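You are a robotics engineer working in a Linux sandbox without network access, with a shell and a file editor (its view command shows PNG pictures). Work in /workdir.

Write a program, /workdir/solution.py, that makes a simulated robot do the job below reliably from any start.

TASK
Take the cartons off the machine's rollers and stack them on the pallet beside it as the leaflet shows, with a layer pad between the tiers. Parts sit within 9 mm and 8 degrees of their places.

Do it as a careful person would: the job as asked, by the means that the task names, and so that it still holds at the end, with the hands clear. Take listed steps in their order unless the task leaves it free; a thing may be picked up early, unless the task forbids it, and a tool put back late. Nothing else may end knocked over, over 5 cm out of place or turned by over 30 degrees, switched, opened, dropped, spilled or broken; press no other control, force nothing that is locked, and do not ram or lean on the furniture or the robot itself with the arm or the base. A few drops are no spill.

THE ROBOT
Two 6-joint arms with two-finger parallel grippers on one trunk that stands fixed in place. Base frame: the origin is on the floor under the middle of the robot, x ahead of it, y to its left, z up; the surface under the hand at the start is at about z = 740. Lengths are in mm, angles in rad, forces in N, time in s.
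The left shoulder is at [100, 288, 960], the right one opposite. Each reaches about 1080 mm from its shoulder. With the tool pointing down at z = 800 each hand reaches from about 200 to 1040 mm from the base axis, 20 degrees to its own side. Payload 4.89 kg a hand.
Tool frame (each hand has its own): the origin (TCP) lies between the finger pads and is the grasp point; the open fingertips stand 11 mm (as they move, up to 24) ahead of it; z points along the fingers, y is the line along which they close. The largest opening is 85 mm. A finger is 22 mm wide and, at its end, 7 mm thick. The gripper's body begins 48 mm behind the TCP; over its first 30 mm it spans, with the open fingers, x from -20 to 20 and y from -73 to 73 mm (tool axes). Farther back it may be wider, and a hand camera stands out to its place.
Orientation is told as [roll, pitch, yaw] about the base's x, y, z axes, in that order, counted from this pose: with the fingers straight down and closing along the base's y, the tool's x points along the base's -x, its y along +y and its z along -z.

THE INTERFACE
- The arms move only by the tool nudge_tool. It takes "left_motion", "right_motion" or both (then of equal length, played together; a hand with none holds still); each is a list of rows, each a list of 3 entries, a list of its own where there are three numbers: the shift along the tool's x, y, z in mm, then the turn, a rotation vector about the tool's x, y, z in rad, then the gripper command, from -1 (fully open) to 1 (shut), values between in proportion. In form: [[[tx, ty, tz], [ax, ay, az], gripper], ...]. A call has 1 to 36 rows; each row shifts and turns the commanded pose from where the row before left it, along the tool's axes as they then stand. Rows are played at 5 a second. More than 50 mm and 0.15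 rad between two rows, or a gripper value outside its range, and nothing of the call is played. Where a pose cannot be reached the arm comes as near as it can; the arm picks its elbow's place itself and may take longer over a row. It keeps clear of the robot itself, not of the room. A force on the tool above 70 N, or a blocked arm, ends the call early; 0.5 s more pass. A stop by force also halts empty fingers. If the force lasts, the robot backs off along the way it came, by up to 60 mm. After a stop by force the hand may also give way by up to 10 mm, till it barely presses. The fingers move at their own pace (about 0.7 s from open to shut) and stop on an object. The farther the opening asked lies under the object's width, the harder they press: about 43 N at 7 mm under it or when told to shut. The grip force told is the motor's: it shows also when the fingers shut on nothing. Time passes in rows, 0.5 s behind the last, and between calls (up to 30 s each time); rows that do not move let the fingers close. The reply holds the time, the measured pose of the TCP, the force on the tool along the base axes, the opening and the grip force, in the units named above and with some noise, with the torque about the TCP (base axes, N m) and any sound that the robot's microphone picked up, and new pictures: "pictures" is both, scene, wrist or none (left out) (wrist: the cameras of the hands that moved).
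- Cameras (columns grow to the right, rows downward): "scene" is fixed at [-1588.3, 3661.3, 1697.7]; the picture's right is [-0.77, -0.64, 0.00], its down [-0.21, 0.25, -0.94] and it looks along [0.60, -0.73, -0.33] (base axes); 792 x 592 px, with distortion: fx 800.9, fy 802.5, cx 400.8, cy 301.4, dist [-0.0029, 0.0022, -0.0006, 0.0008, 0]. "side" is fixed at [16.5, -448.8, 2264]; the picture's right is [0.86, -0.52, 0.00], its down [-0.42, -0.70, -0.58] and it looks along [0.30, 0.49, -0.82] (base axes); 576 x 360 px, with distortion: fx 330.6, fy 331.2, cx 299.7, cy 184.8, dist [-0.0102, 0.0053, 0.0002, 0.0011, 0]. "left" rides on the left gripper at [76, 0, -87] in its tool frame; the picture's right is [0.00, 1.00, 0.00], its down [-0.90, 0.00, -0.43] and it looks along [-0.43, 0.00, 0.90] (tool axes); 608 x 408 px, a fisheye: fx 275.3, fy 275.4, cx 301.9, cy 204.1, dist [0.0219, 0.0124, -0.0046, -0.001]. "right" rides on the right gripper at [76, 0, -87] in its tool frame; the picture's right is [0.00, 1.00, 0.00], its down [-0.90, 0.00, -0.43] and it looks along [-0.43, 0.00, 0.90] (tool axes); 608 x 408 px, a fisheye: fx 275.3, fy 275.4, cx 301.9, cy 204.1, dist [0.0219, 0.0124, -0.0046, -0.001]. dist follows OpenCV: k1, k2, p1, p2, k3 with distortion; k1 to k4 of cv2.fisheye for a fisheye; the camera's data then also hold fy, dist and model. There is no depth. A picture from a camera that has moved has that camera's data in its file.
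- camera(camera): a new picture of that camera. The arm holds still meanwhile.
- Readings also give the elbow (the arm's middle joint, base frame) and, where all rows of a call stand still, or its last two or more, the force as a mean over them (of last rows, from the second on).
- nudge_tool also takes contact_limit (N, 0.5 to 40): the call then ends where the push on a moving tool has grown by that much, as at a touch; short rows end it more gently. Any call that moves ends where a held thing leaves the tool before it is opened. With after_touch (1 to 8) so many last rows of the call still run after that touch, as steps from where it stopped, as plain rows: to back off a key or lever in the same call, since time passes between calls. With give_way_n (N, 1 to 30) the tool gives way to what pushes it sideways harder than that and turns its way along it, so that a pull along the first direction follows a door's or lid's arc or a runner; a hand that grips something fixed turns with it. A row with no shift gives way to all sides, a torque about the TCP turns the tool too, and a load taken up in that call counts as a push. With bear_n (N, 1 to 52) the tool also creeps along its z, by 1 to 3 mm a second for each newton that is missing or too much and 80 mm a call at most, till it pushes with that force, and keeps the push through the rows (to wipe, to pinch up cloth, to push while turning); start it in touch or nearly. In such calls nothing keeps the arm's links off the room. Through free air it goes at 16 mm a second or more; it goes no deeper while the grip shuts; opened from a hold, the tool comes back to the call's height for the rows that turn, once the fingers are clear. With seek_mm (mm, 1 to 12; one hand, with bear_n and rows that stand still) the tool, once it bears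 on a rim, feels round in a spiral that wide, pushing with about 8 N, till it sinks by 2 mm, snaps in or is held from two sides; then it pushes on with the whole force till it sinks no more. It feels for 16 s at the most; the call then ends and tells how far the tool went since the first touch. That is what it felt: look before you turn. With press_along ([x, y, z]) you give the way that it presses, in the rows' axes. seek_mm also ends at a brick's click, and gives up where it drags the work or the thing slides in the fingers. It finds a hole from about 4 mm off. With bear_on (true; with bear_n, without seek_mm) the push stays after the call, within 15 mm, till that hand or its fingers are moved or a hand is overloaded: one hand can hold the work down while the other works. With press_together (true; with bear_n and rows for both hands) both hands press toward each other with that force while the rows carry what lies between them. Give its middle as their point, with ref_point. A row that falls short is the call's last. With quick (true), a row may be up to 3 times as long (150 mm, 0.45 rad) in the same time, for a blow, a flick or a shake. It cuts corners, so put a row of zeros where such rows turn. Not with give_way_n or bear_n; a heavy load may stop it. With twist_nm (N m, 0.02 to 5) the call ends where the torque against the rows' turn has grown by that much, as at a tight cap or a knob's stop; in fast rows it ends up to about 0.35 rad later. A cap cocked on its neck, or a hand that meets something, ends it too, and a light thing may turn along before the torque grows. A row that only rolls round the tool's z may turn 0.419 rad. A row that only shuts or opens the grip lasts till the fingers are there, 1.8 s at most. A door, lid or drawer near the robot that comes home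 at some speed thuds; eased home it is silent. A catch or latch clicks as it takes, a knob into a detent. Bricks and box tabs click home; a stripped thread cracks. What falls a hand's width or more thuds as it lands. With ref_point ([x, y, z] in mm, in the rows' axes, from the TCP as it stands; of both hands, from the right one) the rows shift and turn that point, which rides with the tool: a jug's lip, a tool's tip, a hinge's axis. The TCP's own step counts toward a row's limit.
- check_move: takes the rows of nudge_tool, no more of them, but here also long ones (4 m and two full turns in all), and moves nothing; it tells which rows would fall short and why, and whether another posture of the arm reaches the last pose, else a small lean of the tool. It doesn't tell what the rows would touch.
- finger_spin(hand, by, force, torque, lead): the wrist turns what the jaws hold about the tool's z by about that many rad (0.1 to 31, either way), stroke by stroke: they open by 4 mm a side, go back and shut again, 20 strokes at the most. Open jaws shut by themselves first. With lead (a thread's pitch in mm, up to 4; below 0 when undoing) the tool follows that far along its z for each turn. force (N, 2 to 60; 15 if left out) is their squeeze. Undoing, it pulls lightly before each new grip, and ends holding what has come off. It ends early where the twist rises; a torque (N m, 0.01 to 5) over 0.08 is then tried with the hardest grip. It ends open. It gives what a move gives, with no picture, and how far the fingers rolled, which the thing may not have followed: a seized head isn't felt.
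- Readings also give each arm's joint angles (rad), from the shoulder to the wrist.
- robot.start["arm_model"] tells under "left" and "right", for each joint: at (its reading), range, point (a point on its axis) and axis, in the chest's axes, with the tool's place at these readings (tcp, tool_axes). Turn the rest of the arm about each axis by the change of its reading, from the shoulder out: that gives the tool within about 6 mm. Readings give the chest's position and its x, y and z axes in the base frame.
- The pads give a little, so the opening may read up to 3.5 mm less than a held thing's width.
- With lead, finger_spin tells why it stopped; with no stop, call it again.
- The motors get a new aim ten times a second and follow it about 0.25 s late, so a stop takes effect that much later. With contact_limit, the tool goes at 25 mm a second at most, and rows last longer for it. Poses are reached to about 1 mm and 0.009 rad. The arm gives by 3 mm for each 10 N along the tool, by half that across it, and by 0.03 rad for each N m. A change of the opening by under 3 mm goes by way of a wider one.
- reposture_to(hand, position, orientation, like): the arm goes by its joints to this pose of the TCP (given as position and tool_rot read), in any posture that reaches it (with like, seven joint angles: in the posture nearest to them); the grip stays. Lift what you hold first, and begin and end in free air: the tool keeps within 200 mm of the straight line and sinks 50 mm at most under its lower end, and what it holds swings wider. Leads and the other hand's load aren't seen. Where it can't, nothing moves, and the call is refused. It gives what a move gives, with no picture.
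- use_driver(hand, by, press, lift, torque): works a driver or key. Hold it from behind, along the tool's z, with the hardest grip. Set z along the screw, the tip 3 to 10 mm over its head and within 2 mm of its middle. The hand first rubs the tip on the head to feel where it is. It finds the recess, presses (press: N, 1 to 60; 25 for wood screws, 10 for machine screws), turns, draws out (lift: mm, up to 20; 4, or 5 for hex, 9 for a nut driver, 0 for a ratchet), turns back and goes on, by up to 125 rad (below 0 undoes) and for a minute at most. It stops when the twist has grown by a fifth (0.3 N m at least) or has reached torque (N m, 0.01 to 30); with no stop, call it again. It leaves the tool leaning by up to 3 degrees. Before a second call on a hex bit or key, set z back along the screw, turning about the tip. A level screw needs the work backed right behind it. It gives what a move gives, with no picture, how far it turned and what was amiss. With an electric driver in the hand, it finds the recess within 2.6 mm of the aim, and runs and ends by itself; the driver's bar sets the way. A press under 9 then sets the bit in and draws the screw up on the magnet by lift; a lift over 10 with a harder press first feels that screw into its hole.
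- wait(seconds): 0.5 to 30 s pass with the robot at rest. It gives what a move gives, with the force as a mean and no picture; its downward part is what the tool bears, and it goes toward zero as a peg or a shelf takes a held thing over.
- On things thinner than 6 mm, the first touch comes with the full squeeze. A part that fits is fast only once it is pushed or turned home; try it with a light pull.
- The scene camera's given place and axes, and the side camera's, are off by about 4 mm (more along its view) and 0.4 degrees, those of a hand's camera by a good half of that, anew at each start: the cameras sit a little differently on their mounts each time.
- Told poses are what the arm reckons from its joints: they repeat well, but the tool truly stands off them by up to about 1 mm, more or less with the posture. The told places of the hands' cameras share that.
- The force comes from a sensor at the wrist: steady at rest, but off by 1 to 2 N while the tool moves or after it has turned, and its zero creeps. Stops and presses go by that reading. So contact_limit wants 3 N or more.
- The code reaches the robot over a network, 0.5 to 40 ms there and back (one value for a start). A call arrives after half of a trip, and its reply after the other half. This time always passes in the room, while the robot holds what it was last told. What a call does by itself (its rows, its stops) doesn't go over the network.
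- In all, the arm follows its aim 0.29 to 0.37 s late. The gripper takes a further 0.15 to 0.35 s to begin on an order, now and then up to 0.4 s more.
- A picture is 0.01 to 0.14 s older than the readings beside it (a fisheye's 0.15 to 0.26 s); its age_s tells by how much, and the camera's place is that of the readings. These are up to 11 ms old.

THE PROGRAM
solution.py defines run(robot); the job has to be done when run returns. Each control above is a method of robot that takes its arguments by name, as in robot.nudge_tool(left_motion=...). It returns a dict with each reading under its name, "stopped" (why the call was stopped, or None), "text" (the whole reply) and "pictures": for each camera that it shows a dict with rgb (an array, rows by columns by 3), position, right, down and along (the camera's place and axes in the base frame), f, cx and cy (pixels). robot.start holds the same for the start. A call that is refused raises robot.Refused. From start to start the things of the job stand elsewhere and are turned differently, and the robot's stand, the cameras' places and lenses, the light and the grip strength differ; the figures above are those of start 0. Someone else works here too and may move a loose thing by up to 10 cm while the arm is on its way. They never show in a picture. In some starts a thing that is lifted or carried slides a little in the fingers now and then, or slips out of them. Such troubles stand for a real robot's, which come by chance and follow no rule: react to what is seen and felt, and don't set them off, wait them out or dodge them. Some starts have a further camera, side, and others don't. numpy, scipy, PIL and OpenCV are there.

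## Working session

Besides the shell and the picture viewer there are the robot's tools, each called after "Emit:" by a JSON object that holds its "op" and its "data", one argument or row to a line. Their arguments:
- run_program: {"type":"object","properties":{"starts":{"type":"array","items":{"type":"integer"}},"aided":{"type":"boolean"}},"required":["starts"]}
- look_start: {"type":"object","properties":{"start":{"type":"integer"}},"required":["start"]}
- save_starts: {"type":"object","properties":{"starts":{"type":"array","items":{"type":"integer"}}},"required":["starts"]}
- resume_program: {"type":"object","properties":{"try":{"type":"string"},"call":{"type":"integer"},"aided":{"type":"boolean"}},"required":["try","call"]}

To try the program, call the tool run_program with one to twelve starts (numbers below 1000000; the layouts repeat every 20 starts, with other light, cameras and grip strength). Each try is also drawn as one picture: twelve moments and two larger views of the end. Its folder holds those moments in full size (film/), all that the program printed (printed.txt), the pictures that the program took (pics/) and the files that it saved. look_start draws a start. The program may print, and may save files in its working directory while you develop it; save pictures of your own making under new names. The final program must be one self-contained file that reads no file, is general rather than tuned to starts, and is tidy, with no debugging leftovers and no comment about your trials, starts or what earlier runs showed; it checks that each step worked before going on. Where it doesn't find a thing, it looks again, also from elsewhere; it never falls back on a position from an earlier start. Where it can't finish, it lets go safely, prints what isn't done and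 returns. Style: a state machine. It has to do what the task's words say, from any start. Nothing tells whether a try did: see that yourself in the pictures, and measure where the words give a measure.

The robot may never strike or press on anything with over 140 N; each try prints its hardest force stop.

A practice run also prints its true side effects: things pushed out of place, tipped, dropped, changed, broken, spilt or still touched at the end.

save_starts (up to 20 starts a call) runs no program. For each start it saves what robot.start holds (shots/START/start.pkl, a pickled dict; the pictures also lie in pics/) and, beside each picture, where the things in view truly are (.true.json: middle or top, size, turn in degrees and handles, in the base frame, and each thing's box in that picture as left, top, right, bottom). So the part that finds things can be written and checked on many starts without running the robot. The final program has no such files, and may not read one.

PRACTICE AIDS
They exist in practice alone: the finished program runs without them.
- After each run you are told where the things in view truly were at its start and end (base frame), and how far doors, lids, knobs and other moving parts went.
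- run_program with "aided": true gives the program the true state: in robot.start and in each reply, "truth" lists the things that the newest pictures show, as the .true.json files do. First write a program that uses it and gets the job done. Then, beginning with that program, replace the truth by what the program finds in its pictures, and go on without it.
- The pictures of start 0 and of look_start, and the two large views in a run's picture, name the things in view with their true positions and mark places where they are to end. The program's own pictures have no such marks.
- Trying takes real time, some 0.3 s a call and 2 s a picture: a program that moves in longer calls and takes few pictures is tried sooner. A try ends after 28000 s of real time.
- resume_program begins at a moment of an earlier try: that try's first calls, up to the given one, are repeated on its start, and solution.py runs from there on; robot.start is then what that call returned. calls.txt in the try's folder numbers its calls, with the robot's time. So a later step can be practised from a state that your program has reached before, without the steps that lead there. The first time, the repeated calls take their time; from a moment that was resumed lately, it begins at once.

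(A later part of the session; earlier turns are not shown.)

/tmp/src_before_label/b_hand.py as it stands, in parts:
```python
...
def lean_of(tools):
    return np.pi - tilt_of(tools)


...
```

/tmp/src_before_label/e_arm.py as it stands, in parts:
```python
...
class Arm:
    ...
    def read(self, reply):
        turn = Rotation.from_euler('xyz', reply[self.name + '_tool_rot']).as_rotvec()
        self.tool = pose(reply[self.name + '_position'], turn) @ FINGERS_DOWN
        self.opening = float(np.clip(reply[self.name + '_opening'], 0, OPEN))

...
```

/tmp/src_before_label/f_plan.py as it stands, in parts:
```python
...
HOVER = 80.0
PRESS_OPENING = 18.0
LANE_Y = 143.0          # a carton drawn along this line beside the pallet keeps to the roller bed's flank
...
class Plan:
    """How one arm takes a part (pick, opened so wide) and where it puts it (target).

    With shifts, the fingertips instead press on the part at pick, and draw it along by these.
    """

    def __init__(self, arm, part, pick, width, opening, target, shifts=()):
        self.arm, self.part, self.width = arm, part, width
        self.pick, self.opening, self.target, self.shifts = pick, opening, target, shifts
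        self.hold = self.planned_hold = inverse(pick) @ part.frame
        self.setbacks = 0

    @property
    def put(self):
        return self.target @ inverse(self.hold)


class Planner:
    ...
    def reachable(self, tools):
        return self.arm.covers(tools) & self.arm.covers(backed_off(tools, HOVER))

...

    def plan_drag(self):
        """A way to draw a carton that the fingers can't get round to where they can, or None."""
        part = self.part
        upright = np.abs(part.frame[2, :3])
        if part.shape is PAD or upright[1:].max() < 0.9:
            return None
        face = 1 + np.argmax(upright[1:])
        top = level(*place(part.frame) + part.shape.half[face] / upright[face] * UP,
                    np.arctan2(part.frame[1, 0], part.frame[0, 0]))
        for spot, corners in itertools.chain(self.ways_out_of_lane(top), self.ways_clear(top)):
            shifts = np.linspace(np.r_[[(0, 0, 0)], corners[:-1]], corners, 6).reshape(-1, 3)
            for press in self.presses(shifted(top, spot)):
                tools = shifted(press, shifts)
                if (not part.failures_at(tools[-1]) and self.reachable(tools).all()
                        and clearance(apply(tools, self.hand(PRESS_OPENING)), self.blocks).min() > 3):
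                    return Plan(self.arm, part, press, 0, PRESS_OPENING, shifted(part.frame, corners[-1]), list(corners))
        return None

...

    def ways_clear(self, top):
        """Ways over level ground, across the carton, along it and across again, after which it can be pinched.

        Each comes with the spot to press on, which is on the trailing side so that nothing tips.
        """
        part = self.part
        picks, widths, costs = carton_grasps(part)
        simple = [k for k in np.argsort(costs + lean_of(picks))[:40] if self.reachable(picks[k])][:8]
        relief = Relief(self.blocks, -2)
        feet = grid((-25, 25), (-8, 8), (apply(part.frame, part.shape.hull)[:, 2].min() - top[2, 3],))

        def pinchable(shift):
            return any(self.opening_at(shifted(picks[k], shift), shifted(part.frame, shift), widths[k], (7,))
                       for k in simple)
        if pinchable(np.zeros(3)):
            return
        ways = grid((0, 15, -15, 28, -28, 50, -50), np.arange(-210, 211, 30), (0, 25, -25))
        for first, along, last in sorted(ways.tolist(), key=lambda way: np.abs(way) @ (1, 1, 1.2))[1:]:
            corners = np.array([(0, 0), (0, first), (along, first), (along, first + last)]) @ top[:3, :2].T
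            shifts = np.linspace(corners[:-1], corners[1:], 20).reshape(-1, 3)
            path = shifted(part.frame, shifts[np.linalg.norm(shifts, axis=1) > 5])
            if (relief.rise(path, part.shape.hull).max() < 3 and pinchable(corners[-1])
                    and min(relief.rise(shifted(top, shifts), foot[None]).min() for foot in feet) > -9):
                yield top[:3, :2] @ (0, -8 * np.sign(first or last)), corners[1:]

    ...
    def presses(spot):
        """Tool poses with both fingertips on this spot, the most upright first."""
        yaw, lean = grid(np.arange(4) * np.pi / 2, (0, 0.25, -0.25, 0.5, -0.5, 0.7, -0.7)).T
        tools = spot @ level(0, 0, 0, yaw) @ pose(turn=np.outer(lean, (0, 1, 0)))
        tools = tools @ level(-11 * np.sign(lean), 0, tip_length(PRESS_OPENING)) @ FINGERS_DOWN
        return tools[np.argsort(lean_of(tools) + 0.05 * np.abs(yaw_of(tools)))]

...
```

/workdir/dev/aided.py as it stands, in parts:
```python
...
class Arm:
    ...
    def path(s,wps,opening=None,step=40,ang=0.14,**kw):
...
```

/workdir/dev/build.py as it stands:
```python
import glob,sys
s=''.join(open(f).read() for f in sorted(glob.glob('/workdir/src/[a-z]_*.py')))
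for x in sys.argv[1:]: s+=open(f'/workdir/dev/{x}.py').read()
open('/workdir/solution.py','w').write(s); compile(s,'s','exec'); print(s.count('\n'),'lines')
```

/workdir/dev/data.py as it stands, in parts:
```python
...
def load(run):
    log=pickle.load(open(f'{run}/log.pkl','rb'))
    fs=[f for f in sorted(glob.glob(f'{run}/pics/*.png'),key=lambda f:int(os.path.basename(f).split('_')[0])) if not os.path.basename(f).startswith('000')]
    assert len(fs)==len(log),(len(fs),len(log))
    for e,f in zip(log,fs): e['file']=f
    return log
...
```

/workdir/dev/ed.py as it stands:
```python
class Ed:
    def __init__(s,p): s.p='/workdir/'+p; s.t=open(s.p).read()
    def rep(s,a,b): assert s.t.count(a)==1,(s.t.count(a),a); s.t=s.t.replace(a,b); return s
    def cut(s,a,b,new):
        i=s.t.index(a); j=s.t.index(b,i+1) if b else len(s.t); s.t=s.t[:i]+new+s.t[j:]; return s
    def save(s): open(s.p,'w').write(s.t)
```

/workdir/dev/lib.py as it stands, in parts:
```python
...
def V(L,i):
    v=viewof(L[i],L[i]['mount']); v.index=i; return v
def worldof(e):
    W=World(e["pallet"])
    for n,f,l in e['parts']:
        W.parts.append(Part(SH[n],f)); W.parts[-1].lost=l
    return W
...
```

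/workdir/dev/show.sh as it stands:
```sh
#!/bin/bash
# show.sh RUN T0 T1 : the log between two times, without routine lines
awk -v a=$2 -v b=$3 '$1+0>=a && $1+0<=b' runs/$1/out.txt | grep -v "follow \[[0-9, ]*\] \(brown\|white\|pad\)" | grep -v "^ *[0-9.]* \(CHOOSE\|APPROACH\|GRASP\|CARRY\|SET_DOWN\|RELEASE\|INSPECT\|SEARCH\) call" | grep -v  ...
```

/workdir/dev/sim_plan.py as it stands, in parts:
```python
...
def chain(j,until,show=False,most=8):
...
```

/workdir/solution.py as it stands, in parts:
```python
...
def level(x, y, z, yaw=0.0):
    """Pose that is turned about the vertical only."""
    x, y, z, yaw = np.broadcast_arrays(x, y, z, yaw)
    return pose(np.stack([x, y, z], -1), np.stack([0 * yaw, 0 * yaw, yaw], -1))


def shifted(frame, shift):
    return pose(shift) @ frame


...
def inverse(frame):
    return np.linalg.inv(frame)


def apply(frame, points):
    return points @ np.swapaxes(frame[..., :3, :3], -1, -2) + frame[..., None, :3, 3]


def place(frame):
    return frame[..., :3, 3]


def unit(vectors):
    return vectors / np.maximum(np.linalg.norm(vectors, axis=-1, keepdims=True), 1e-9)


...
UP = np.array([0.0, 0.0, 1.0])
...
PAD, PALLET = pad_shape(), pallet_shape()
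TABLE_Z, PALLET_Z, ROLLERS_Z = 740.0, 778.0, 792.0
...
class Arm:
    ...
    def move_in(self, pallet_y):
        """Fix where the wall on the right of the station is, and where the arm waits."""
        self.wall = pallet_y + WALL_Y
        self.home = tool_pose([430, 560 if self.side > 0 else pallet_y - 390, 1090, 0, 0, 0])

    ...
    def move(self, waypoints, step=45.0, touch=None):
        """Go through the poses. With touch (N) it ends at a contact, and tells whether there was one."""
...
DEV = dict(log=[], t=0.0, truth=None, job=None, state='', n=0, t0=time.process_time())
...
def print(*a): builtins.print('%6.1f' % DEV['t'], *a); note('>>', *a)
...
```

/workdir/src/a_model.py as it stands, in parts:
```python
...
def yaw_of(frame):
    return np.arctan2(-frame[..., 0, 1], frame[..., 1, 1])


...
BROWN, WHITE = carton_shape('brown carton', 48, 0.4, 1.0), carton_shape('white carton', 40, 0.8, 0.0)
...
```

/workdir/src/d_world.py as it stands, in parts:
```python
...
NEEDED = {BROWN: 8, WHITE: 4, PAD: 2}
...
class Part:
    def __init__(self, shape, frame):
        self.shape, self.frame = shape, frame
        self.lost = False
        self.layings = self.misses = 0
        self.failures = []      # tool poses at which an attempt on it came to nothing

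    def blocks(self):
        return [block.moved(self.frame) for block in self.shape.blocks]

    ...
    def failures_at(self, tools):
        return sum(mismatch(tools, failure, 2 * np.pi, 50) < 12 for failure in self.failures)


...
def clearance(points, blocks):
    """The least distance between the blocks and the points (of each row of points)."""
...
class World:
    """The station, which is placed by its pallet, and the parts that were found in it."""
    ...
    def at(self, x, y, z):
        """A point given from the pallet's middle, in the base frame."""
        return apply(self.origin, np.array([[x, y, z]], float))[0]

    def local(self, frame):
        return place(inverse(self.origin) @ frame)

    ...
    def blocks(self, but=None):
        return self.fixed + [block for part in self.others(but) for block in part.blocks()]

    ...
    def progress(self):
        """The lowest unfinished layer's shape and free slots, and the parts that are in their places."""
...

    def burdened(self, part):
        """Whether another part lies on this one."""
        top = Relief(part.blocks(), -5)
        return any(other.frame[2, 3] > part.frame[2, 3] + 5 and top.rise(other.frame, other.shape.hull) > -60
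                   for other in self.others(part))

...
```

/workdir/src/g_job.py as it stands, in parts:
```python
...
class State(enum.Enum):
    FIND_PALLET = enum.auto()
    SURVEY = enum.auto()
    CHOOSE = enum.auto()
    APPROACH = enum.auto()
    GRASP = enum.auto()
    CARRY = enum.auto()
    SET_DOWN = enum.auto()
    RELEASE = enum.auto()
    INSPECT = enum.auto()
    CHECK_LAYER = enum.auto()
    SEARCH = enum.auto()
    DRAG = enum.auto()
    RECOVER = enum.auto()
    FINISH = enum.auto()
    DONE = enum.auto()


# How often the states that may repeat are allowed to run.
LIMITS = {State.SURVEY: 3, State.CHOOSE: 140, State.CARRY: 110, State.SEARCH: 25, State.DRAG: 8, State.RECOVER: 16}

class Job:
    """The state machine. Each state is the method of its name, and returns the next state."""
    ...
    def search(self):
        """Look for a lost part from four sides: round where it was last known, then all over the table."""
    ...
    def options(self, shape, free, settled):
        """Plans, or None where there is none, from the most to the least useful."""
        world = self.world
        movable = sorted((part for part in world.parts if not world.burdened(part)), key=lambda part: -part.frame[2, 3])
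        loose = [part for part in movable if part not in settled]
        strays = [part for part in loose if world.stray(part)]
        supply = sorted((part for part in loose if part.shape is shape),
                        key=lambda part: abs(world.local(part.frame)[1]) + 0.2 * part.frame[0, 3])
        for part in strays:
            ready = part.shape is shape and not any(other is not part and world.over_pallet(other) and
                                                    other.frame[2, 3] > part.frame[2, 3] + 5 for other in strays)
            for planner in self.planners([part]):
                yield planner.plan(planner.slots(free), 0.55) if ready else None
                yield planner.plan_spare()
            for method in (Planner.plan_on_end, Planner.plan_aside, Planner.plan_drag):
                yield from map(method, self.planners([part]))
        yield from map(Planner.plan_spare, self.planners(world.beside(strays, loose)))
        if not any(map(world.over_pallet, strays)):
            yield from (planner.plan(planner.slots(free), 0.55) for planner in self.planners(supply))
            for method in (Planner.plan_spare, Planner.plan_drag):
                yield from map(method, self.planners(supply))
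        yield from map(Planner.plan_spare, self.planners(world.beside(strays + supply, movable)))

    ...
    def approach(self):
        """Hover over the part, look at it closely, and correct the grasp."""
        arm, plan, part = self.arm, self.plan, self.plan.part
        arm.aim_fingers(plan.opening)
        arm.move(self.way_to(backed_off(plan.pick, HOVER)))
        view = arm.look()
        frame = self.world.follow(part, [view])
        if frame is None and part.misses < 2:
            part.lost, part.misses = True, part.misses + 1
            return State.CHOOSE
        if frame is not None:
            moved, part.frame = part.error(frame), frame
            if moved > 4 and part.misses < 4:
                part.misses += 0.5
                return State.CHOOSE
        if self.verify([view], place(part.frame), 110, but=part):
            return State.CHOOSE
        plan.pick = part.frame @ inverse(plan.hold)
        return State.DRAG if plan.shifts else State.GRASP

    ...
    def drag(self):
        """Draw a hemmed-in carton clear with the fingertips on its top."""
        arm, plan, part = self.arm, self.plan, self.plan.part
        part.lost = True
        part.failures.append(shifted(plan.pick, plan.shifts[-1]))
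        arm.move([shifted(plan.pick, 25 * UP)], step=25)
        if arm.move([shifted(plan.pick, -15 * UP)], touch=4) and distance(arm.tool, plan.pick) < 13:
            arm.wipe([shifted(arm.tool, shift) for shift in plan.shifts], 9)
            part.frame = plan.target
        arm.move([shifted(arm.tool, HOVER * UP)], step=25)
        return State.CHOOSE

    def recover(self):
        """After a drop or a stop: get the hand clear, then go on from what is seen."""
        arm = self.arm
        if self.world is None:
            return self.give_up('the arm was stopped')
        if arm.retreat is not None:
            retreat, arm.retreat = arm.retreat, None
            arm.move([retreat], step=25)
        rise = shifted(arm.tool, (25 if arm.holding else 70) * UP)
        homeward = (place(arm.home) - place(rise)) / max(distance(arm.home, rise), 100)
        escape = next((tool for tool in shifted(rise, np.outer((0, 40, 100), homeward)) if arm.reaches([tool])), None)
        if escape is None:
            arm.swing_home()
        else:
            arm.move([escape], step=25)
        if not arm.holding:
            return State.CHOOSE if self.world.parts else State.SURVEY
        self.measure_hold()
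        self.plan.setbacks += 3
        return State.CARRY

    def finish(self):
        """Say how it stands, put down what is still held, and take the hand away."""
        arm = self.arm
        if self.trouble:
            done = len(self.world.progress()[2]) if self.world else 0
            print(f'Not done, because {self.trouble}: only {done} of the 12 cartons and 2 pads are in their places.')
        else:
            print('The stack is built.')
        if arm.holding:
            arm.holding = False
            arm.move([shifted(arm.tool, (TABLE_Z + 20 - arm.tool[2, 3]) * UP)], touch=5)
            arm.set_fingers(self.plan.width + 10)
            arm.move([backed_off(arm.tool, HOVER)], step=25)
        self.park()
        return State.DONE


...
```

View /workdir/v.png

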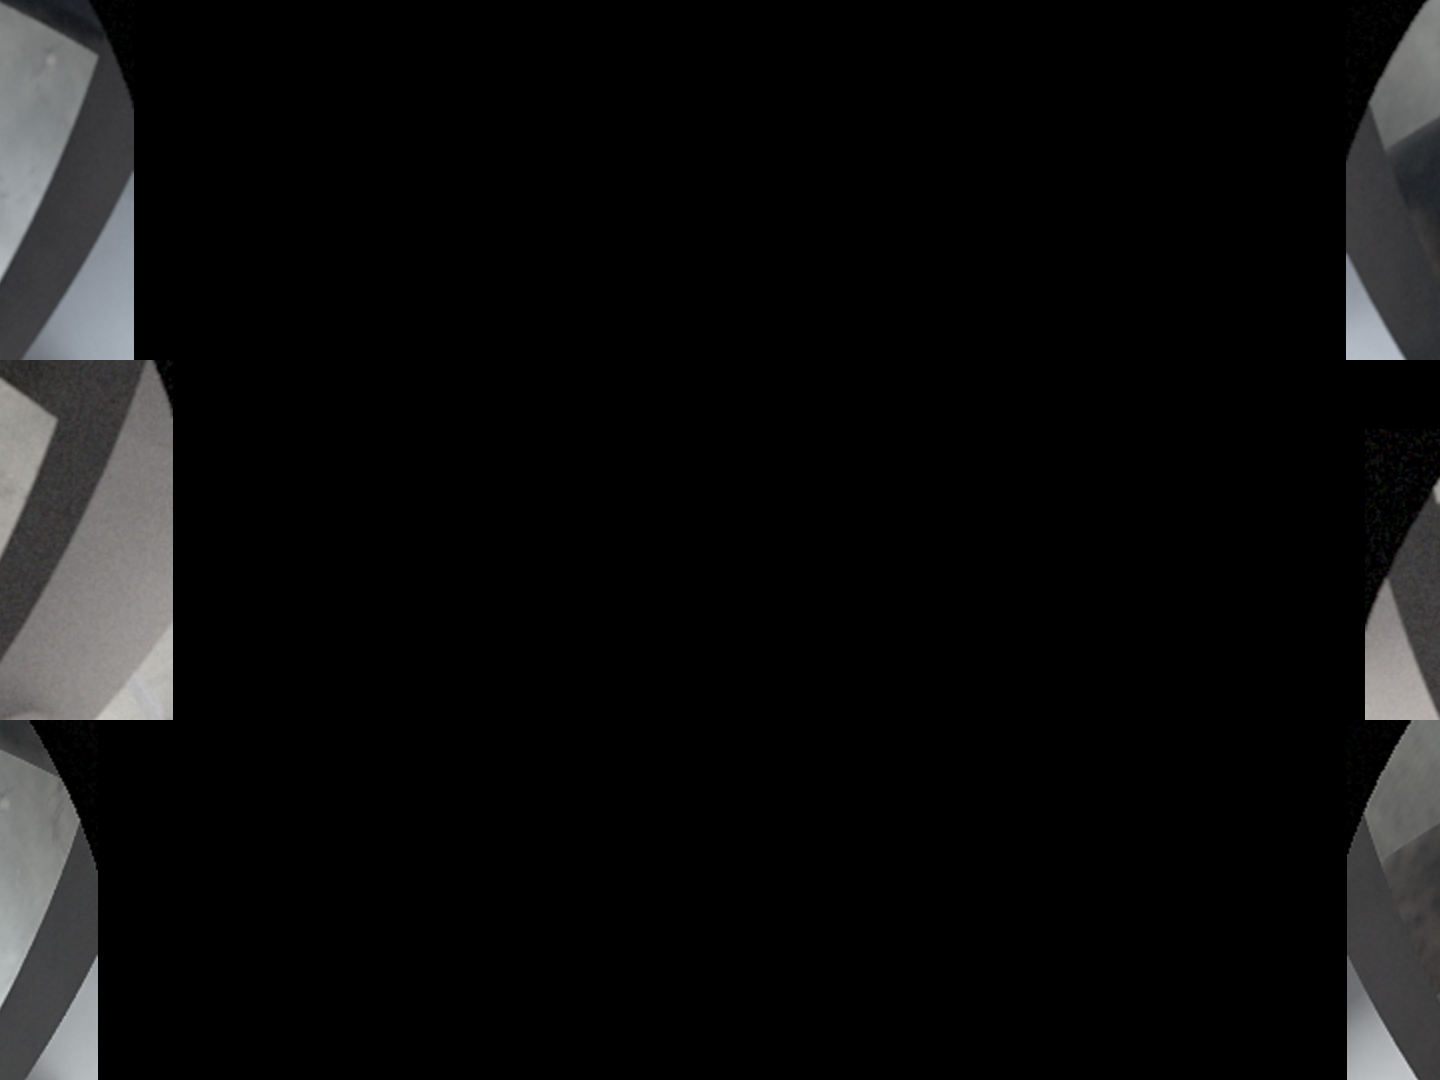

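```bash
cd /workdir
cat > /tmp/e.py <<'EOF'
import sys; sys.path.insert(0,'/workdir/dev')
from ed import Ed
Ed('src/d_world.py').rep("self.layings = self.misses = 0","self.layings = self.misses = self.nudges = 0").rep('''    def burdened(self, part):
''','''    def in_lane(self, part):
        """Whether a carton lies lengthwise down in the lane between the pallet and the rollers."""
        frame = inverse(self.origin) @ part.frame
        x, y, z = place(frame)
        return part.shape is not PAD and abs(x) < 175 and 115 < y < 160 and z < 790 and abs(frame[0, 0]) > 0.9

    def burdened(self, part):
''').save()
E=Ed('src/f_plan.py')
E.rep('''    With shifts, the fingertips instead press on the part at pick, and draw it along by these.
    """

    def __init__(self, arm, part, pick, width, opening, target, shifts=()):
        self.arm, self.part, self.width = arm, part, width
        self.pick, self.opening, self.target, self.shifts = pick, opening, target, shifts
''','''    With shifts, the fingertips instead go to pick and slide the part along by these: from its top, or from behind.
    """

    def __init__(self, arm, part, pick, width, opening, target, shifts=(), from_behind=False):
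        self.arm, self.part, self.width = arm, part, width
        self.pick, self.opening, self.target = pick, opening, target
        self.shifts, self.from_behind = shifts, from_behind
''')
E.cut('    def plan_drag(self):','    def ways_clear(self, top):','''    def plan_slide(self):
        """A way to slide a carton that the fingers can't get round to where they can, or None."""
        part = self.part
        upright = np.abs(part.frame[2, :3])
        if part.shape is PAD:
            return None
        face = 1 + np.argmax(upright[1:])
        top = level(*place(part.frame) + part.shape.half[face] / max(upright[face], 0.7) * UP,
                    np.arctan2(part.frame[1, 0], part.frame[0, 0]))
        ways = self.ways_clear(top) if upright[face] > 0.9 else ()
        if self.world.in_lane(part):
            lane = self.ways_out_of_lane(top)
            wedged = upright[face] < 0.995
            ways = itertools.chain(lane[::-1] if (part.nudges + wedged) % 2 else lane, ways)
        hand = self.hand(PRESS_OPENING)
        for spot, corners, from_behind in ways:
            shifts = np.linspace(np.r_[[(0, 0, 0)], corners[:-1]], corners, 12).reshape(-1, 3)
            for press in self.presses(shifted(top, spot)):
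                tools = shifted(press, shifts)
                if (not part.failures_at(tools[-1]) and self.reachable(tools).all()
                        and clearance(apply(tools, hand), self.blocks).min() > 3
                        and not (from_behind and clearance(apply(press, hand), part.blocks()) < 3)):
                    target = shifted(part.frame, corners[-1])
                    return Plan(self.arm, part, press, 0, PRESS_OPENING, target, list(corners), from_behind)
        return None

    def ways_out_of_lane(self, top):
        """Two ways to get a carton out of the lane: towed by its front end, and pushed from behind."""
        world = self.world
        x, _, z = world.local(top)
        front = place(top) - 30 * np.sign(top[:3, 0] @ world.origin[:3, 0]) * top[:3, 0]
        corners = np.array([world.at(*corner, z) for corner in ((x - 34, LANE_Y), (-200, LANE_Y), (-205, 105))])
        behind, out = (world.at(middle + 86, 129, PALLET_Z - 2) for middle in (x, -173))
        return [(front - place(top), corners - front, False), (behind - place(top), np.array([out - behind]), True)]

''')
E.rep("yield top[:3, :2] @ (0, -8 * np.sign(first or last)), corners[1:]","yield top[:3, :2] @ (0, -8 * np.sign(first or last)), corners[1:], False")
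E.save()
E=Ed('src/g_job.py')
E.rep("    DRAG = enum.auto()\n","    DRAG = enum.auto()\n    SHOVE = enum.auto()\n")
E.rep("LIMITS = {State.SURVEY: 3, State.CHOOSE: 140, State.CARRY: 110, State.SEARCH: 25, State.DRAG: 8, State.RECOVER: 16}",
"LIMITS = {State.SURVEY: 3, State.CHOOSE: 160, State.CARRY: 130, State.SEARCH: 40,\n          State.DRAG: 10, State.SHOVE: 6, State.RECOVER: 20}")
E.t=E.t.replace('Planner.plan_drag','Planner.plan_slide')
E.rep("return State.DRAG if plan.shifts else State.GRASP","return State.SHOVE if plan.from_behind else State.DRAG if plan.shifts else State.GRASP")
E.rep('''        part.lost = True
        part.failures.append(shifted(plan.pick, plan.shifts[-1]))
''','''        part.lost, part.nudges = True, part.nudges + 1
        part.failures.append(shifted(plan.pick, plan.shifts[-1]))
''')
E.rep('''    def recover(self):
''','''    def shove(self):
        """Push a wedged carton along from behind, as far as it goes easily."""
        arm, plan, part = self.arm, self.plan, self.plan.part
        part.lost, part.nudges = True, part.nudges + 1
        if not arm.move([plan.pick], touch=5):
            arm.move([shifted(plan.pick, plan.shifts[-1])], touch=20)
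            part.frame = shifted(part.frame, place(arm.tool) - place(plan.pick))
            arm.move([shifted(arm.tool, -8 * unit(plan.shifts[-1]))])
        arm.move([shifted(arm.tool, HOVER * UP)], step=25)
        return State.CHOOSE

    def recover(self):
''')
E.rep("""print(f'Not done, because {self.trouble}: only {done} of the 12 cartons and 2 pads are in their places.')""",
"""print(f'Not done, because {self.trouble}. Of the 14 parts (12 cartons, 2 pads), {done} are in place.')""")
E.save()
EOF
python3 /tmp/e.py; cat > dev/resume.py <<'EOF'

# resume from a log (dev only): STATE = (mounts, woods, pallet, parts) is pasted in by dev/mkresume.py
def HOOK(job, st):
    if st is not State.FIND_PALLET: return None
    job.world = World(np.array(STATE['pallet']))
    for a in (job.left, job.right):
        a.move_in(job.world.pallet.frame[1, 3]); a.mount = np.array(STATE[a.name][0]); a.wood = STATE[a.name][1]
    for n, f, l in STATE['parts']:
        job.world.parts.append(Part({s.name: s for s in NEEDED}[n], np.array(f))); job.world.parts[-1].lost = l
    job.arm = getattr(job, STATE['hand']); job.checked = len(job.world.progress()[2])
    return State.CHOOSE
EOF
cat > dev/mkresume.py <<'EOF'
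# mkresume.py RUN VIEW [hook..]: solution.py that goes on at CHOOSE from the state at that view
import sys,os; sys.path.insert(0,'/workdir/dev')
from data import load
L=load('runs/'+sys.argv[1]); i=int(sys.argv[2]); e=L[i]
S=dict(pallet=e['pallet'].tolist(),parts=[(n,f.tolist(),bool(l)) for n,f,l in e['parts']],hand=e['hand'])
for h in('left','right'):
    k=[x for x in L if x['hand']==h and x['tag']!='SURVEY' or x['hand']==h][-1]; S[h]=(k['mount'].tolist(),float(k['wood']))
os.system('python3 dev/build.py wrap resume '+' '.join(sys.argv[3:])); open('solution.py','a').write('\nSTATE = %r\n'%S); print('call',e['call'],e['tag'],e['t'])
EOF
python3 dev/mkresume.py 019_start159 88; sed -n '1,3p' runs/019_start159/calls.txt; grep -n "camera" runs/019_start159/calls.txt | sed -n '87,92p'; cat dev/data.py
```

```text
1961 lines
call 405 SEARCH 607.0
1 3.8 s nudge_tool
2 3.9 s check_move
3 5.5 s nudge_tool
391:391 585.1 s camera
396:396 591.8 s camera
405:405 607.0 s camera
409:409 611.4 s camera
413:413 614.7 s camera
417:417 619.4 s camera
import pickle,glob,json,cv2,numpy as np,os
def load(run):
    log=pickle.load(open(f'{run}/log.pkl','rb'))
    fs=[f for f in sorted(glob.glob(f'{run}/pics/*.png'),key=lambda f:int(os.path.basename(f).split('_')[0])) if not os.path.basename(f).startswith('000')]
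    assert len(fs)==len(log),(len(fs),len(log))
    for e,f in zip(log,fs): e['file']=f
    return log
def pic(e):
    p=json.load(open(e['file'][:-3]+'json'))
    for k in('position','right','down','along','dist'): p[k]=np.array(p[k],float)
    p['rgb']=cv2.imread(e['file'])[:,:,::-1].copy(); return p
def sheet(ims,n=3,out='/workdir/v.png',scale=1):
    ims=list(ims); ims+=[ims[0]*0]*(-len(ims)%n)
    im=np.vstack([np.hstack(ims[i*n:i*n+n]) for i in range(len(ims)//n)])
    if scale!=1: im=cv2.resize(im,None,fx=scale,fy=scale,interpolation=cv2.INTER_AREA if scale<1 else cv2.INTER_CUBIC)
    cv2.imwrite(out,im)
```

```bash
cd /workdir; cat dev/scenarios.py | head -50; cat > /tmp/t.py <<'EOF'
exec(open('/workdir/dev/lib.py').read())
class R:
    Refused=Exception
    start={**{h+'_position':[500,s*400,1050] for h,s in(('left',1),('right',-1))},**{h+'_tool_rot':[0,0,0] for h in('left','right')},**{h+'_opening':85 for h in('left','right')}}
    def check_move(s,**k): return {'text':''}
for r,g,sh,c in (('runs/019_start159',range(88,92),BROWN,(21,134,773)),('runs/019_start155',range(135,139),WHITE,(-27,132,769)),('runs/019_start155',range(154,158),WHITE,(-84,131,769)),('runs/019_start157',range(64,68),BROWN,(-15,126,774)),('runs/019_start157',range(74,78),BROWN,(-31,132,774))):
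    L=load(r); W=worldof(L[g[0]]); vs=[V(L,i) for i in g]
    p=[p for p in W.parts if p.lost][0]; p.frame=W.search(sh,vs,W.at(*c),(60,60))[1].frame; p.lost=False
    j=Job(R()); j.world=W; j.use=lambda a:None
    for a in(j.left,j.right): a.move_in(W.origin[1,3])
    for p.nudges in (0,1):
        t0=time.time(); q=next(filter(None,j.options(*W.progress())),None)
        print(r,g[0],L[g[0]]['call'],q and (q.arm.name,q.part is p,q.from_behind,W.local(q.pick),'lean %.2f yaw %.2f'%(lean_of(q.pick),yaw_of(q.pick)),*q.shifts),'%.1fs'%(time.time()-t0))
EOF
OMP_NUM_THREADS=1 python3 /tmp/t.py
```

```text
exec(open('/workdir/dev/sim_plan.py').read())
R=lambda a,b=0: pose(turn=(0,b,0))@pose(turn=(a,0,0))
H=np.pi/2
cases={
 'flat gap':(6,(-20,134),0.0,R(0)), 'side gap':(11,(30,134),0.0,R(H)), 'upside gap':(7,(30,134),0.0,R(np.pi)), 'flat gap early':(1,(0,128),0.0,R(0)),
 'beside0':(1,(-138,298+50.5),0.0,R(0)), 'beside3':(0,(98,298-53),0.0,R(0)), 'beside mid':(0,(-20,298+52),0.0,R(0)),'rail':(5,(-20,196),0.0,R(H)),
 'front':(12,(-135,0),1.57,R(H)), 'behind':(12,(135,-20),1.57,R(-H)), 'right':(12,(0,-135),0.1,R(np.pi)), 'right flat':(12,(0,-127),0.0,R(0)),
 'front flat':(8,(-127,0),H,R(0)), 'behind flat':(7,(127,0),H,R(0))}
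px,py=[(735,-132),(535,18),(535,-132),(735,18),(635,-32)][int(sys.argv[1])]
for name,(done,xy,yaw,rot) in cases.items():
    if len(sys.argv)>2 and name not in sys.argv[2:]: continue
    j=fresh(px,py,done); W=j.world; shape,free,settled=W.progress()
    if shape is PAD: shape=BROWN
    cand=[p for p in W.parts if p.shape is shape and p not in settled]
    p=min(cand,key=lambda p:np.linalg.norm(W.local(p.frame)[:2]-(xy[0],xy[1]+(30 if xy[1]>300 else -30)))) if 'beside' in name else cand[0]
    if 'beside' in name: p=min([q for q in W.parts if q.shape is not PAD],key=lambda p:np.linalg.norm(W.local(p.frame)[:2]-(xy[0],xy[1]+(30 if xy[1]>300 else -30))))
    p.lost=True
    p.frame=Relief(W.blocks(),-2).rest((level(*W.at(*xy,0),yaw)@rot)[None],0.97*p.shape.hull)[0]; p.frame[2,3]+=0.7; p.lost=False
    where=d(W,p.frame); ok,out=chain(j,14,most=20-done)
    print(name,where,ok,len(out)-(14-done),'extra',flush=True)
    for l in out:
        if 'drag' in l or not ok or len(sys.argv)>2: print('     ',l,flush=True)
runs/019_start159 88 405 ('left', True, True, array([105.9, 129. , 800.4]), 'lean 0.00 yaw 0.01', array([-192.9,    1. ,    0. ])) 2.2s
runs/019_start159 88 405 ('left', True, False, array([-10.1, 132.1, 823.2]), 'lean 0.00 yaw -1.57', array([-3.9, 10.9,  0. ]), array([-189.8,   11.9,    0. ]), array([-195.,  -26.,    0.])) 2.3s
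runs/019_start155 135 613 ('left', True, True, array([ 58.9, 129. , 800.4]), 'lean 0.00 yaw -1.58', array([-145.9,    0.4,    0. ])) 1.7s
runs/019_start155 135 613 ('left', True, False, array([-57.1, 132.8, 814.8]), 'lean 0.00 yaw 1.56', array([-4. , 10.2,  0. ]), array([-142.9,   10.6,    0. ]), array([-148. ,  -27.4,    0. ])) 1.7s
runs/019_start155 154 700 ('left', True, True, array([  1.8, 124.4, 802.4]), 'lean 0.25 yaw -1.58', array([-88.8,   0.2,   0. ])) 1.8s
runs/019_start155 154 700 ('left', True, False, array([-114.2,  130.7,  818. ]), 'lean 0.00 yaw 1.56', array([-4. , 12.4,  0. ]), array([-85.8,  12.6,   0. ]), array([-90.9, -25.4,   0. ])) 1.7s
runs/019_start157 64 297 ('left', True, True, array([ 70.1, 129. , 800.4]), 'lean 0.00 yaw -1.57', array([-157.1,    0.2,    0. ])) 2.3s
runs/019_start157 64 297 ('left', True, False, array([-45.9, 123.7, 825.1]), 'lean 0.00 yaw -1.57', array([-4. , 19.3,  0. ]), array([-154.1,   19.6,    0. ]), array([-159.1,  -18.4,    0. ])) 2.3s
runs/019_start157 74 341 ('left', True, True, array([ 53.7, 129. , 800.4]), 'lean 0.00 yaw 1.57', array([-140.7,    0.2,    0. ])) 2.1s
runs/019_start157 74 341 ('left', True, False, array([-62.3, 130.7, 826.9]), 'lean 0.00 yaw -0.00', array([-4. , 12.3,  0. ]), array([-137.6,   12.5,    0. ]), array([-142.7,  -25.5,    0. ])) 2.1s
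```

```bash
cd /workdir; cat > dev/resume.py <<'EOF'

# resume from a log (dev only): STATES are pasted in by dev/mkresume.py
def HOOK(job, st):
    if st is State.CHOOSE and len(job.world.progress()[2]) >= DEV['until']: return State.FINISH
    if st is not State.FIND_PALLET: return None
    STATE = min(STATES, key=lambda s: abs(s['t'] - job.robot.start.get('t', 0)) * ('t' in job.robot.start) + np.linalg.norm(place(getattr(job, s['hand']).tool) - s['p']))
    job.world = World(np.array(STATE['pallet']))
    for a in (job.left, job.right):
        a.move_in(job.world.pallet.frame[1, 3]); a.mount = np.array(STATE[a.name][0]); a.wood = STATE[a.name][1]
    for n, f, l in STATE['parts']:
        job.world.parts.append(Part({s.name: s for s in NEEDED}[n], np.array(f))); job.world.parts[-1].lost = l
    job.arm = getattr(job, STATE['hand']); job.checked = len(job.world.progress()[2]); DEV['until'] = job.checked + STATE['more']
    return State.CHOOSE
EOF
cat > dev/mkresume.py <<'EOF'
# mkresume.py RUN:VIEW:MORE ...: solution.py that goes on at CHOOSE from the state at that view (resume at the printed call), for MORE parts
import sys,os; sys.path.insert(0,'/workdir/dev')
from data import load
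SS=[]
for a in sys.argv[1:]:
    r,i,more=a.split(':'); L=load('runs/'+r); e=L[int(i)]
    S=dict(pallet=e['pallet'].tolist(),parts=[(n,f.tolist(),bool(l)) for n,f,l in e['parts']],hand=e['hand'],p=e['p'].tolist(),t=e['t'],more=int(more))
    for h in('left','right'):
        k=[x for x in L if x['hand']==h][-1]; S[h]=(k['mount'].tolist(),float(k['wood']))
    SS.append(S); print(r,'call',e['call']-1,e['tag'],e['t'])
os.system('python3 dev/build.py wrap resume'); open('solution.py','a').write('\nSTATES = %r\n'%SS)
EOF
python3 dev/mkresume.py 019_start159:88:1 019_start155:135:1 019_start157:64:1
```

```text
1963 lines
019_start159 call 404 SEARCH 607.0
019_start155 call 612 SEARCH 941.4
019_start157 call 296 SEARCH 452.1
```

Emit:
{"op": "resume_program", "data": {
  "try": "019_start157",
  "call": 296,
  "aided": true
}}

```text
start 157: the program ran to its end; ended at 766 s after 173 calls; force stops 0; side effects: none; picture: runs/020_start157/film.png
truly, at the start (base frame, mm): small brown carton middle [497.0, 182.0, 816.0], turned 0.0 degrees; small brown carton middle [733.0, 182.0, 816.0], turned 1.0 degrees; small brown carton middle [615.0, 434.0, 816.0], turned 1.0 degrees; small brown carton middle [497.0, 350.0, 816.0], turned 1.0 degrees; layer pad middle [517.0, -396.0, 751.0], turned -175.0 degrees; small brown carton middle [733.0, 434.0, 816.0], turned 1.0 degrees; small brown carton middle [615.0, 350.0, 816.0], turned 1.0 degrees; small brown carton middle [497.0, 266.0, 816.0], turned 1.0 degrees; small brown carton middle [615.0, 266.0, 816.0], turned 0.0 degrees; layer pad middle [777.0, -286.0, 751.0], turned -177.0 degrees; small white carton middle [497.0, 434.0, 812.0], turned 1.0 degrees; small white carton middle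 [615.0, 182.0, 812.0], turned 1.0 degrees; small white carton middle [733.0, 350.0, 812.0], turned 0.0 degrees; small white carton middle [733.0, 266.0, 812.0], turned -1.0 degrees; small pallet middle [635.0, -32.0, 759.0], turned -90.0 degrees
truly, at the end (base frame, mm): small brown carton middle [692.0, -60.0, 802.0], turned -90.0 degrees; small brown carton middle [608.0, -89.0, 802.0], turned 0.0 degrees; small brown carton middle [615.0, 434.0, 816.0], turned 1.0 degrees; small brown carton middle [579.0, -60.0, 853.0], turned -90.0 degrees; layer pad middle [517.0, -396.0, 751.0], turned -175.0 degrees; small brown carton middle [733.0, 434.0, 816.0], turned 1.0 degrees; small brown carton middle [661.0, -90.0, 853.0], turned 0.0 degrees; small brown carton middle [578.0, -5.0, 802.0], turned -90.0 degrees; small brown carton middle [662.0, 25.0, 802.0], turned 0.0 degrees; layer pad middle [634.0, -34.0, 837.0], turned 180.0 degrees; small white carton middle [497.0, 434.0, 812.0], turned 1.0 degrees; small white carton middle [615.0, 182.0, 812.0], turned 1.0 degrees; small white carton middle [733.0, 350.0, 812.0], turned 0.0 degrees; small white carton middle [733.0, 266.0, 812.0], turned -1.0 degrees
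 761.6 The stack is built.
```

```bash
cd /workdir; grep -n "SHOVE\|DRAG" runs/020_start157/out.txt; bash dev/show.sh 020_start157 0 2000 190
```

```text
16: 495.6 SHOVE call 20 cpu 18
28: 557.7 SHOVE call 44 cpu 36
40: 608.9 DRAG call 68 cpu 54
   0.0 FIND_PALLET call 0 cpu 0
 467.6   search [0, 1, 2, 3] brown carton ('28.3', 'brown [-16.3 126.2 774.8] yaw -110 tilt 93', 'cl 0.63/74', 'err [-1.5  0.7  0.8] yaw 70.4 tilt 93/90')
 485.8   plan left brown [-16.2 125.4 775.4] yaw -102 tilt 92 hold [ -3.4 -86.   25. ] open 18.0 lean 0.00 0.00 yaw -1.57 -1.57 -> brown [-173.   125.4  775.4] yaw -102 tilt 92 [-156.8    0.
 495.6 SHOVE call 20 cpu 18
 529.2   search [5, 6, 7, 8] brown carton ('36.4', 'brown [-167.7  126.5  767.8] yaw 70 tilt 89', 'cl 0.56/109', 'err [-0.9 -0.9  0.8] yaw 70.5 tilt 89/90')
 548.0   plan left brown [-167.7  126.5  767.8] yaw 72 tilt 90 hold [ 4.5 85.9 32.5] open 18.0 lean 0.00 0.00 yaw 1.55 1.55 -> brown [-173.   126.5  767.8] yaw 72 tilt 90 [-5.3  0.   0. ]
 557.7 SHOVE call 44 cpu 36
 580.9   search [10, 11, 12, 13] brown carton ('35.9', 'brown [-167.7  126.4  768.1] yaw -117 tilt 89', 'cl 0.56/108', 'err [-0.9 -0.9  1.1] yaw 64.1 tilt 89/90')
 599.4   plan left brown [-167.7  126.4  768.1] yaw -115 tilt 89 hold [ -0.  -30.   49.4] open 18.0 lean 0.00 0.00 yaw 1.55 1.55 -> brown [-175.   104.4  768.1] yaw -115 tilt 89 [-4. 16.  0.
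 608.9 DRAG call 68 cpu 54
 632.9   search [15, 16, 17, 18] brown carton ('39.6', 'brown [-173.3  117.5  765.7] yaw -157 tilt 90', 'cl 0.59/111', 'err [-1.5 -0.9  0.7] yaw 5.6 tilt 90/90')
 651.8 CHECK left hand would fall short: row 7, 8 (row 7: the arm would meet the other arm; short by 73.0 mm and 0.611 rad; another posture of the arm reaches the last pose)
 651.8 CHECK left hand would fall short: row 7, 8 (row 7: the arm would meet the other arm; short by 70.0 mm and 0.593 rad; another posture of the arm reaches the last pose)
 651.8 CHECK left hand would fall short: row 7, 8 (row 7: the arm would meet the other arm; short by 75.0 mm and 0.628 rad; another posture of the arm reaches the last pose)
 651.8 CHECK left hand would fall short: row 7, 8 (row 7: the arm would meet the other arm; short by 71.0 mm and 0.593 rad; another posture of the arm reaches the last pose)
 651.8 CHECK left hand would fall short: row 7, 8 (row 7: the arm would meet the other arm; short by 58.0 mm and 0.489 rad; another posture of the arm reaches the last pose)
 651.8 CHECK left hand would fall short: row 7, 8 (row 7: the arm would meet the other arm; short by 57.0 mm and 0.471 rad; another posture of the arm reaches the last pose)
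 651.8 CHECK left hand would fall short: row 7, 8 (row 7: the arm would meet the other arm; short by 58.0 mm and 0.489 rad; another posture of the arm reaches the last pose)
 651.8 CHECK left hand would fall short: row 7, 8 (row 7: the arm would meet the other arm; short by 59.0 mm and 0.489 rad; another posture of the arm reaches the last pose)
 651.8 CHECK left hand would fall short: row 7, 8 (row 7: the arm would meet the other arm; short by 69.0 mm and 0.593 rad; another posture of the arm reaches the last pose)
 651.8 CHECK left hand would fall short: row 7, 8 (row 7: the arm would meet the other arm; short by 47.0 mm and 0.384 rad; another posture of the arm reaches the last pose)
 651.8 CHECK left hand would fall short: row 7, 8 (row 7: the arm would meet the other arm; short by 67.0 mm and 0.559 rad; another posture of the arm reaches the last pose)
 651.8 CHECK left hand would fall short: row 6, 7, 8 (row 6: the arm would meet the other arm; short by 4.0 mm and 0.035 rad; another posture of the arm reaches the last pose)
 651.8 CHECK left hand would fall short: row 7, 8 (row 7: the arm would meet the other arm; short by 14.0 mm and 0.105 rad; another posture of the arm reaches the last pose)
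 651.8   plan right brown [-173.3  117.5  765.7] yaw 180 tilt 90 hold [-10.3  -0.   24.5] open 66.0 lean 0.75 0.82 yaw 0.31 1.57 -> brown [-140. -215.  795.] yaw -0 tilt 90
 667.2   hold 20 1.0 [-9.9  0.5 24.9] pitch 42.6 err [-1.5  0.6  0.6] yaw -83.8 tilt 90/90
 674.4   hold 21 2.2 [-10.    0.7  23.7] pitch 40.7 err [-0.3  1.3  1.5] yaw -88.1 tilt 90/90
 698.5   search [23, 24, 25, 26] brown carton ('24.1', 'brown [-139.5 -218.7  795.4] yaw -0 tilt 90', 'cl 0.57/68', 'err [-0.3 -0.1  0.4] yaw 89.5 tilt 90/90')
 698.5   plan right brown [-139.5 -218.8  795.4] yaw -0 tilt 90 hold [-17.1  -0.   28.3] open 68.0 lean 0.75 0.82 yaw -0.01 -0.00 -> brown [-140. -215.  764.] yaw -0 tilt 0
 722.9   hold 28 2.3 [-17.5   0.3  30.2] pitch 48.0 err [-0.9  0.3  1. ] yaw -81.0 tilt 91/90
 728.3   hold 29 2.4 [-18.4  -0.1  32.2] pitch 48.8 err [ 0.7 -0.3 -1.8] yaw -0.3 tilt 1/1
 735.6   plan right brown [-139.9 -214.1  764. ] yaw 0 tilt 0 hold [ 0.  0. 10.] open 68.0 lean 0.00 0.00 yaw 0.01 -0.00 -> brown [ 27. -57. 853.] yaw -0 tilt 0
 746.8   hold 32 1.0 [0.6 0.7 9.8] pitch -0.3 err [-1.   1.   0.1] yaw -0.6 tilt 0/0
 752.2   hold 33 0.5 [1.  0.7 9.8] pitch -0.1 err [-1.1  1.   0.7] yaw -0.7 tilt 0/1
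 761.6 FINISH call 172 cpu 90
 761.6 >> The stack is built.
```

```bash
cd /workdir; cat > /tmp/e.py <<'EOF'
import sys; sys.path.insert(0,'/workdir/dev')
from ed import Ed
Ed('src/f_plan.py').rep('''        return [(front - place(top), corners - front, False), (behind - place(top), np.array([out - behind]), True)]
''','''        tow, push = (front - place(top), corners - front, False), (behind - place(top), np.array([out - behind]), True)
        return [tow, push] if x > -150 else [tow]
''').rep('"""Two ways to get a carton out of the lane: towed by its front end, and pushed from behind."""','"""The ways to get a carton out of the lane: towed by its front end, or pushed from behind."""').save()
EOF
python3 /tmp/e.py; awk '$1+0>=270 && $1+0<=345' runs/019_start154/out.txt | cut -c1-190; echo; awk '$1+0>=900 && $1+0<=935' runs/019_start123/out.txt | cut -c1-190; echo; grep -B4 -A4 "mm early" runs/019_start123/out.txt | cut -c1-190
```

```text
 270.2 INSPECT call 188 cpu 42
 271.2   follow [42] brown [ 27.9  57.3 802. ] yaw 0 tilt 0 moved 1.0 cl 0.76/30 err [-0.2  0.7  0. ] yaw 0.2 tilt 0/0
 271.2   follow [42] brown [-57.4  25.7 802. ] yaw -90 tilt 0 moved 0.3 cl 0.65/29 err [-0.4 -0.4  0. ] yaw 0.2 tilt 0/0
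 271.2   follow [42] brown [ 56.6 -27.7 802. ] yaw -90 tilt 0 moved 0.7 cl 0.62/26 err [0.  0.9 0. ] yaw 0.3 tilt 0/0
 271.2 CHOOSE call 190 cpu 43
 271.2 CHECK_LAYER call 190 cpu 43
 274.9   follow [43] brown [ 27.9  57.  802. ] yaw -0 tilt 0 moved 0.4 cl 0.66/30 err [-0.2  0.4  0. ] yaw -0.1 tilt 0/0
 274.9   follow [43] brown [-57.5  25.9 802. ] yaw -90 tilt 0 moved 0.2 cl 0.62/29 err [-0.4 -0.2  0. ] yaw 0.3 tilt 0/0
 274.9   follow [43] brown [ 56.9 -28.3 802. ] yaw -90 tilt 0 moved 0.8 cl 0.65/31 err [0.3 0.2 0. ] yaw 0.1 tilt 0/0
 274.9   follow [43] brown [-26.2 -57.3 802. ] yaw 0 tilt 0 moved 0.5 cl 0.70/32 err [ 0.3 -0.2  0. ] yaw 0.4 tilt 0/0
 274.9 CHOOSE call 194 cpu 43
 280.0   plan right pad [ 100.1 -230.9  741.5] yaw -17 tilt 0 hold [ 0. -0. 28.] open 50.0 lean 0.00 0.00 yaw -0.30 0.01 -> pad [  0.    0.  827.5] yaw 0 tilt 0
 280.0 APPROACH call 196 cpu 43
 286.5   follow [44] pad [ 100.  -230.4  741.5] yaw -17 tilt 0 moved 0.5 cl 0.72/17 err [-0.5 -0.7  0. ] yaw -0.4 tilt 0/0
 286.5 GRASP call 199 cpu 44
 291.8 >> The fingers did not close on the pad.
 294.9 CHOOSE call 204 cpu 44
 294.9 SEARCH call 204 cpu 44
 312.5   search [45, 46, 47, 48] pad ('37.5', 'pad [ 119.2 -278.2  741.5] yaw -17 tilt 0', 'cl 0.70/70', 'err [-0.1 -0.3  0. ] yaw 0.2 tilt 0/0')
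 312.5   follow [45, 46, 47, 48] pad [ 119.2 -278.2  741.5] yaw -17 tilt 0 moved 0.0 cl 0.70/70 err [-0.1 -0.3  0. ] yaw 0.2 tilt 0/0
 312.5   follow [45, 46, 47, 48] pad [ 119.2 -278.1  741.5] yaw -17 tilt 0 moved 0.0 cl 0.71/70 err [-0.1 -0.3  0. ] yaw 0.2 tilt 0/0
 312.5 CHOOSE call 220 cpu 49
 312.5 CHECK_LAYER call 220 cpu 49
 322.2   follow [49] brown [ 27.6  55.5 802. ] yaw -0 tilt 0 moved 1.5 cl 0.66/28 err [-0.5 -1.1  0. ] yaw -0.1 tilt 0/0
 322.2   follow [49] brown [-58.   24.6 802. ] yaw -90 tilt 0 moved 1.4 cl 0.67/29 err [-0.9 -1.5  0. ] yaw 0.1 tilt 0/0
 322.2   follow [49] brown [ 56.4 -30.  802. ] yaw -90 tilt 0 moved 1.7 cl 0.65/31 err [-0.2 -1.5  0. ] yaw -0.3 tilt 0/0
 322.2   follow [49] brown [-27.2 -58.5 802. ] yaw 0 tilt 0 moved 1.5 cl 0.71/31 err [-0.6 -1.4  0. ] yaw 0.2 tilt 0/0
 322.2 CHOOSE call 224 cpu 50
 322.2   plan right pad [-109.8 -297.1  741.5] yaw 91 tilt 0 hold [ 0.  0. 28.] open 50.0 lean 0.00 0.00 yaw 0.01 0.01 -> pad [  0.    0.  827.5] yaw 90 tilt 0
 322.2 APPROACH call 225 cpu 50
 328.2   follow [50] pad [-110.8 -296.8  741.5] yaw 91 tilt 0 moved 1.1 cl 0.72/18 err [-1.  -0.2  0. ] yaw -0.3 tilt 0/0
 328.2 GRASP call 228 cpu 50
 335.1   hold 51 0.6 [ 0.4  0.1 27.8] pitch 0.1 err [-1.4 -0.5  0.1] yaw 0.4 tilt 0/0
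 335.1 CARRY call 233 cpu 51
 341.0 FORCED DROP 4 pad [   0.4 -129.8  831.7] yaw 17 tilt 0
 342.2 >> The pad slipped out of the fingers.
 342.2 RECOVER call 236 cpu 51
 343.5 CHOOSE call 238 cpu 51
 343.5 SEARCH call 238 cpu 51

 905.0   dz 1.2
 905.0 RELEASE call 574 cpu 159
 907.6 INSPECT call 576 cpu 159
 908.7   follow [129] brown [-57.1 -28.7 853. ] yaw -90 tilt 0 moved 0.6 cl 0.65/30 err [-0.6 -0.9 -0. ] yaw -0.0 tilt 0/0
 908.7   follow [129] brown [-26.4  56.6 853. ] yaw 0 tilt 0 moved 0.7 cl 0.67/29 err [-0.  -0.6 -0. ] yaw 0.0 tilt 0/0
 908.7   follow [129] brown [ 57.4  26.  853. ] yaw -91 tilt 0 moved 0.4 cl 0.62/21 err [-1.2 -0.1 -0. ] yaw -0.0 tilt 0/0
 908.7 CHOOSE call 578 cpu 159
 908.7 CHECK_LAYER call 578 cpu 159
 912.5   follow [130] brown [-56.2 -28.4 853. ] yaw -90 tilt 0 moved 0.9 cl 0.66/29 err [ 0.3 -0.6 -0. ] yaw 0.1 tilt 0/0
 912.5   follow [130] brown [ 29.1 -56.7 853. ] yaw 1 tilt 0 moved 1.6 cl 0.58/30 err [ 0.7  0.1 -0. ] yaw 0.5 tilt 0/0
 912.5   follow [130] brown [-25.7  56.4 853. ] yaw 0 tilt 0 moved 0.8 cl 0.59/32 err [ 0.7 -0.8 -0. ] yaw 0.2 tilt 0/0
 912.5   follow [130] brown [ 57.8  25.8 853. ] yaw -91 tilt 0 moved 0.5 cl 0.62/31 err [-0.7 -0.3 -0. ] yaw 0.0 tilt 0/0
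 912.5 CHOOSE call 582 cpu 160
 918.0   plan right pad [-117.  -308.4  741.5] yaw 154 tilt 0 hold [ 0.  0. 28.] open 50.0 lean 0.00 0.00 yaw -0.46 0.00 -> pad [  0.    0.  878.5] yaw -180 tilt 0
 918.0 APPROACH call 584 cpu 160
 922.8   follow [131] pad [-118.  -308.4  741.5] yaw 153 tilt 0 moved 1.1 cl 0.70/17 err [-0.2  0.3  0. ] yaw -0.7 tilt 0/0
 922.8 GRASP call 587 cpu 160
 928.2 >> The fingers did not close on the pad.
 931.3 CHOOSE call 592 cpu 160
 931.3 SEARCH call 592 cpu 160

 673.5 CARRY call 426 cpu 116
 677.7   hold 95 2.5 [ 0.9  2.  14.3] pitch 39.8 err [-6.2  0.1  4.2] yaw -0.8 tilt 177/90
 677.7   target brown [-167.2  119.6  766. ] yaw -160 tilt 178 lean 0.73
 677.7 SET_DOWN call 430 cpu 118
 682.9 >> The brown carton touched 7 mm early.
 684.8   hold 96 1.4 [ 0.9  1.6 15.7] pitch 39.9 err [-5.2 -0.2  3.1] yaw -0.9 tilt 178/89
 684.8   dz 21.1
 684.8 CARRY call 434 cpu 119
 688.7   hold 97 1.9 [ 1.8  2.3 14.6] pitch 41.0 err [-6.8 -0.1  3.6] yaw 0.2 tilt 179/89
 688.7   target brown [-166.6  119.2  766.2] yaw -160 tilt 178 lean 0.75
 688.7 SET_DOWN call 438 cpu 120
 693.9 >> The brown carton touched 5 mm early.
 695.8   hold 98 6.3 [ 1.7  1.4 20.2] pitch 43.6 err [-2.6  0.5 -0.8] yaw 0.5 tilt 179/89
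 695.8   dz 16.7
 695.8 CARRY call 442 cpu 121
 699.7   hold 99 0.7 [ 2.   1.3 19.8] pitch 43.7 err [-3.2  0.1 -0.1] yaw 0.2 tilt 179/89
```

```bash
cd /workdir; python3 dev/build.py wrap
```

```text
1951 lines
```

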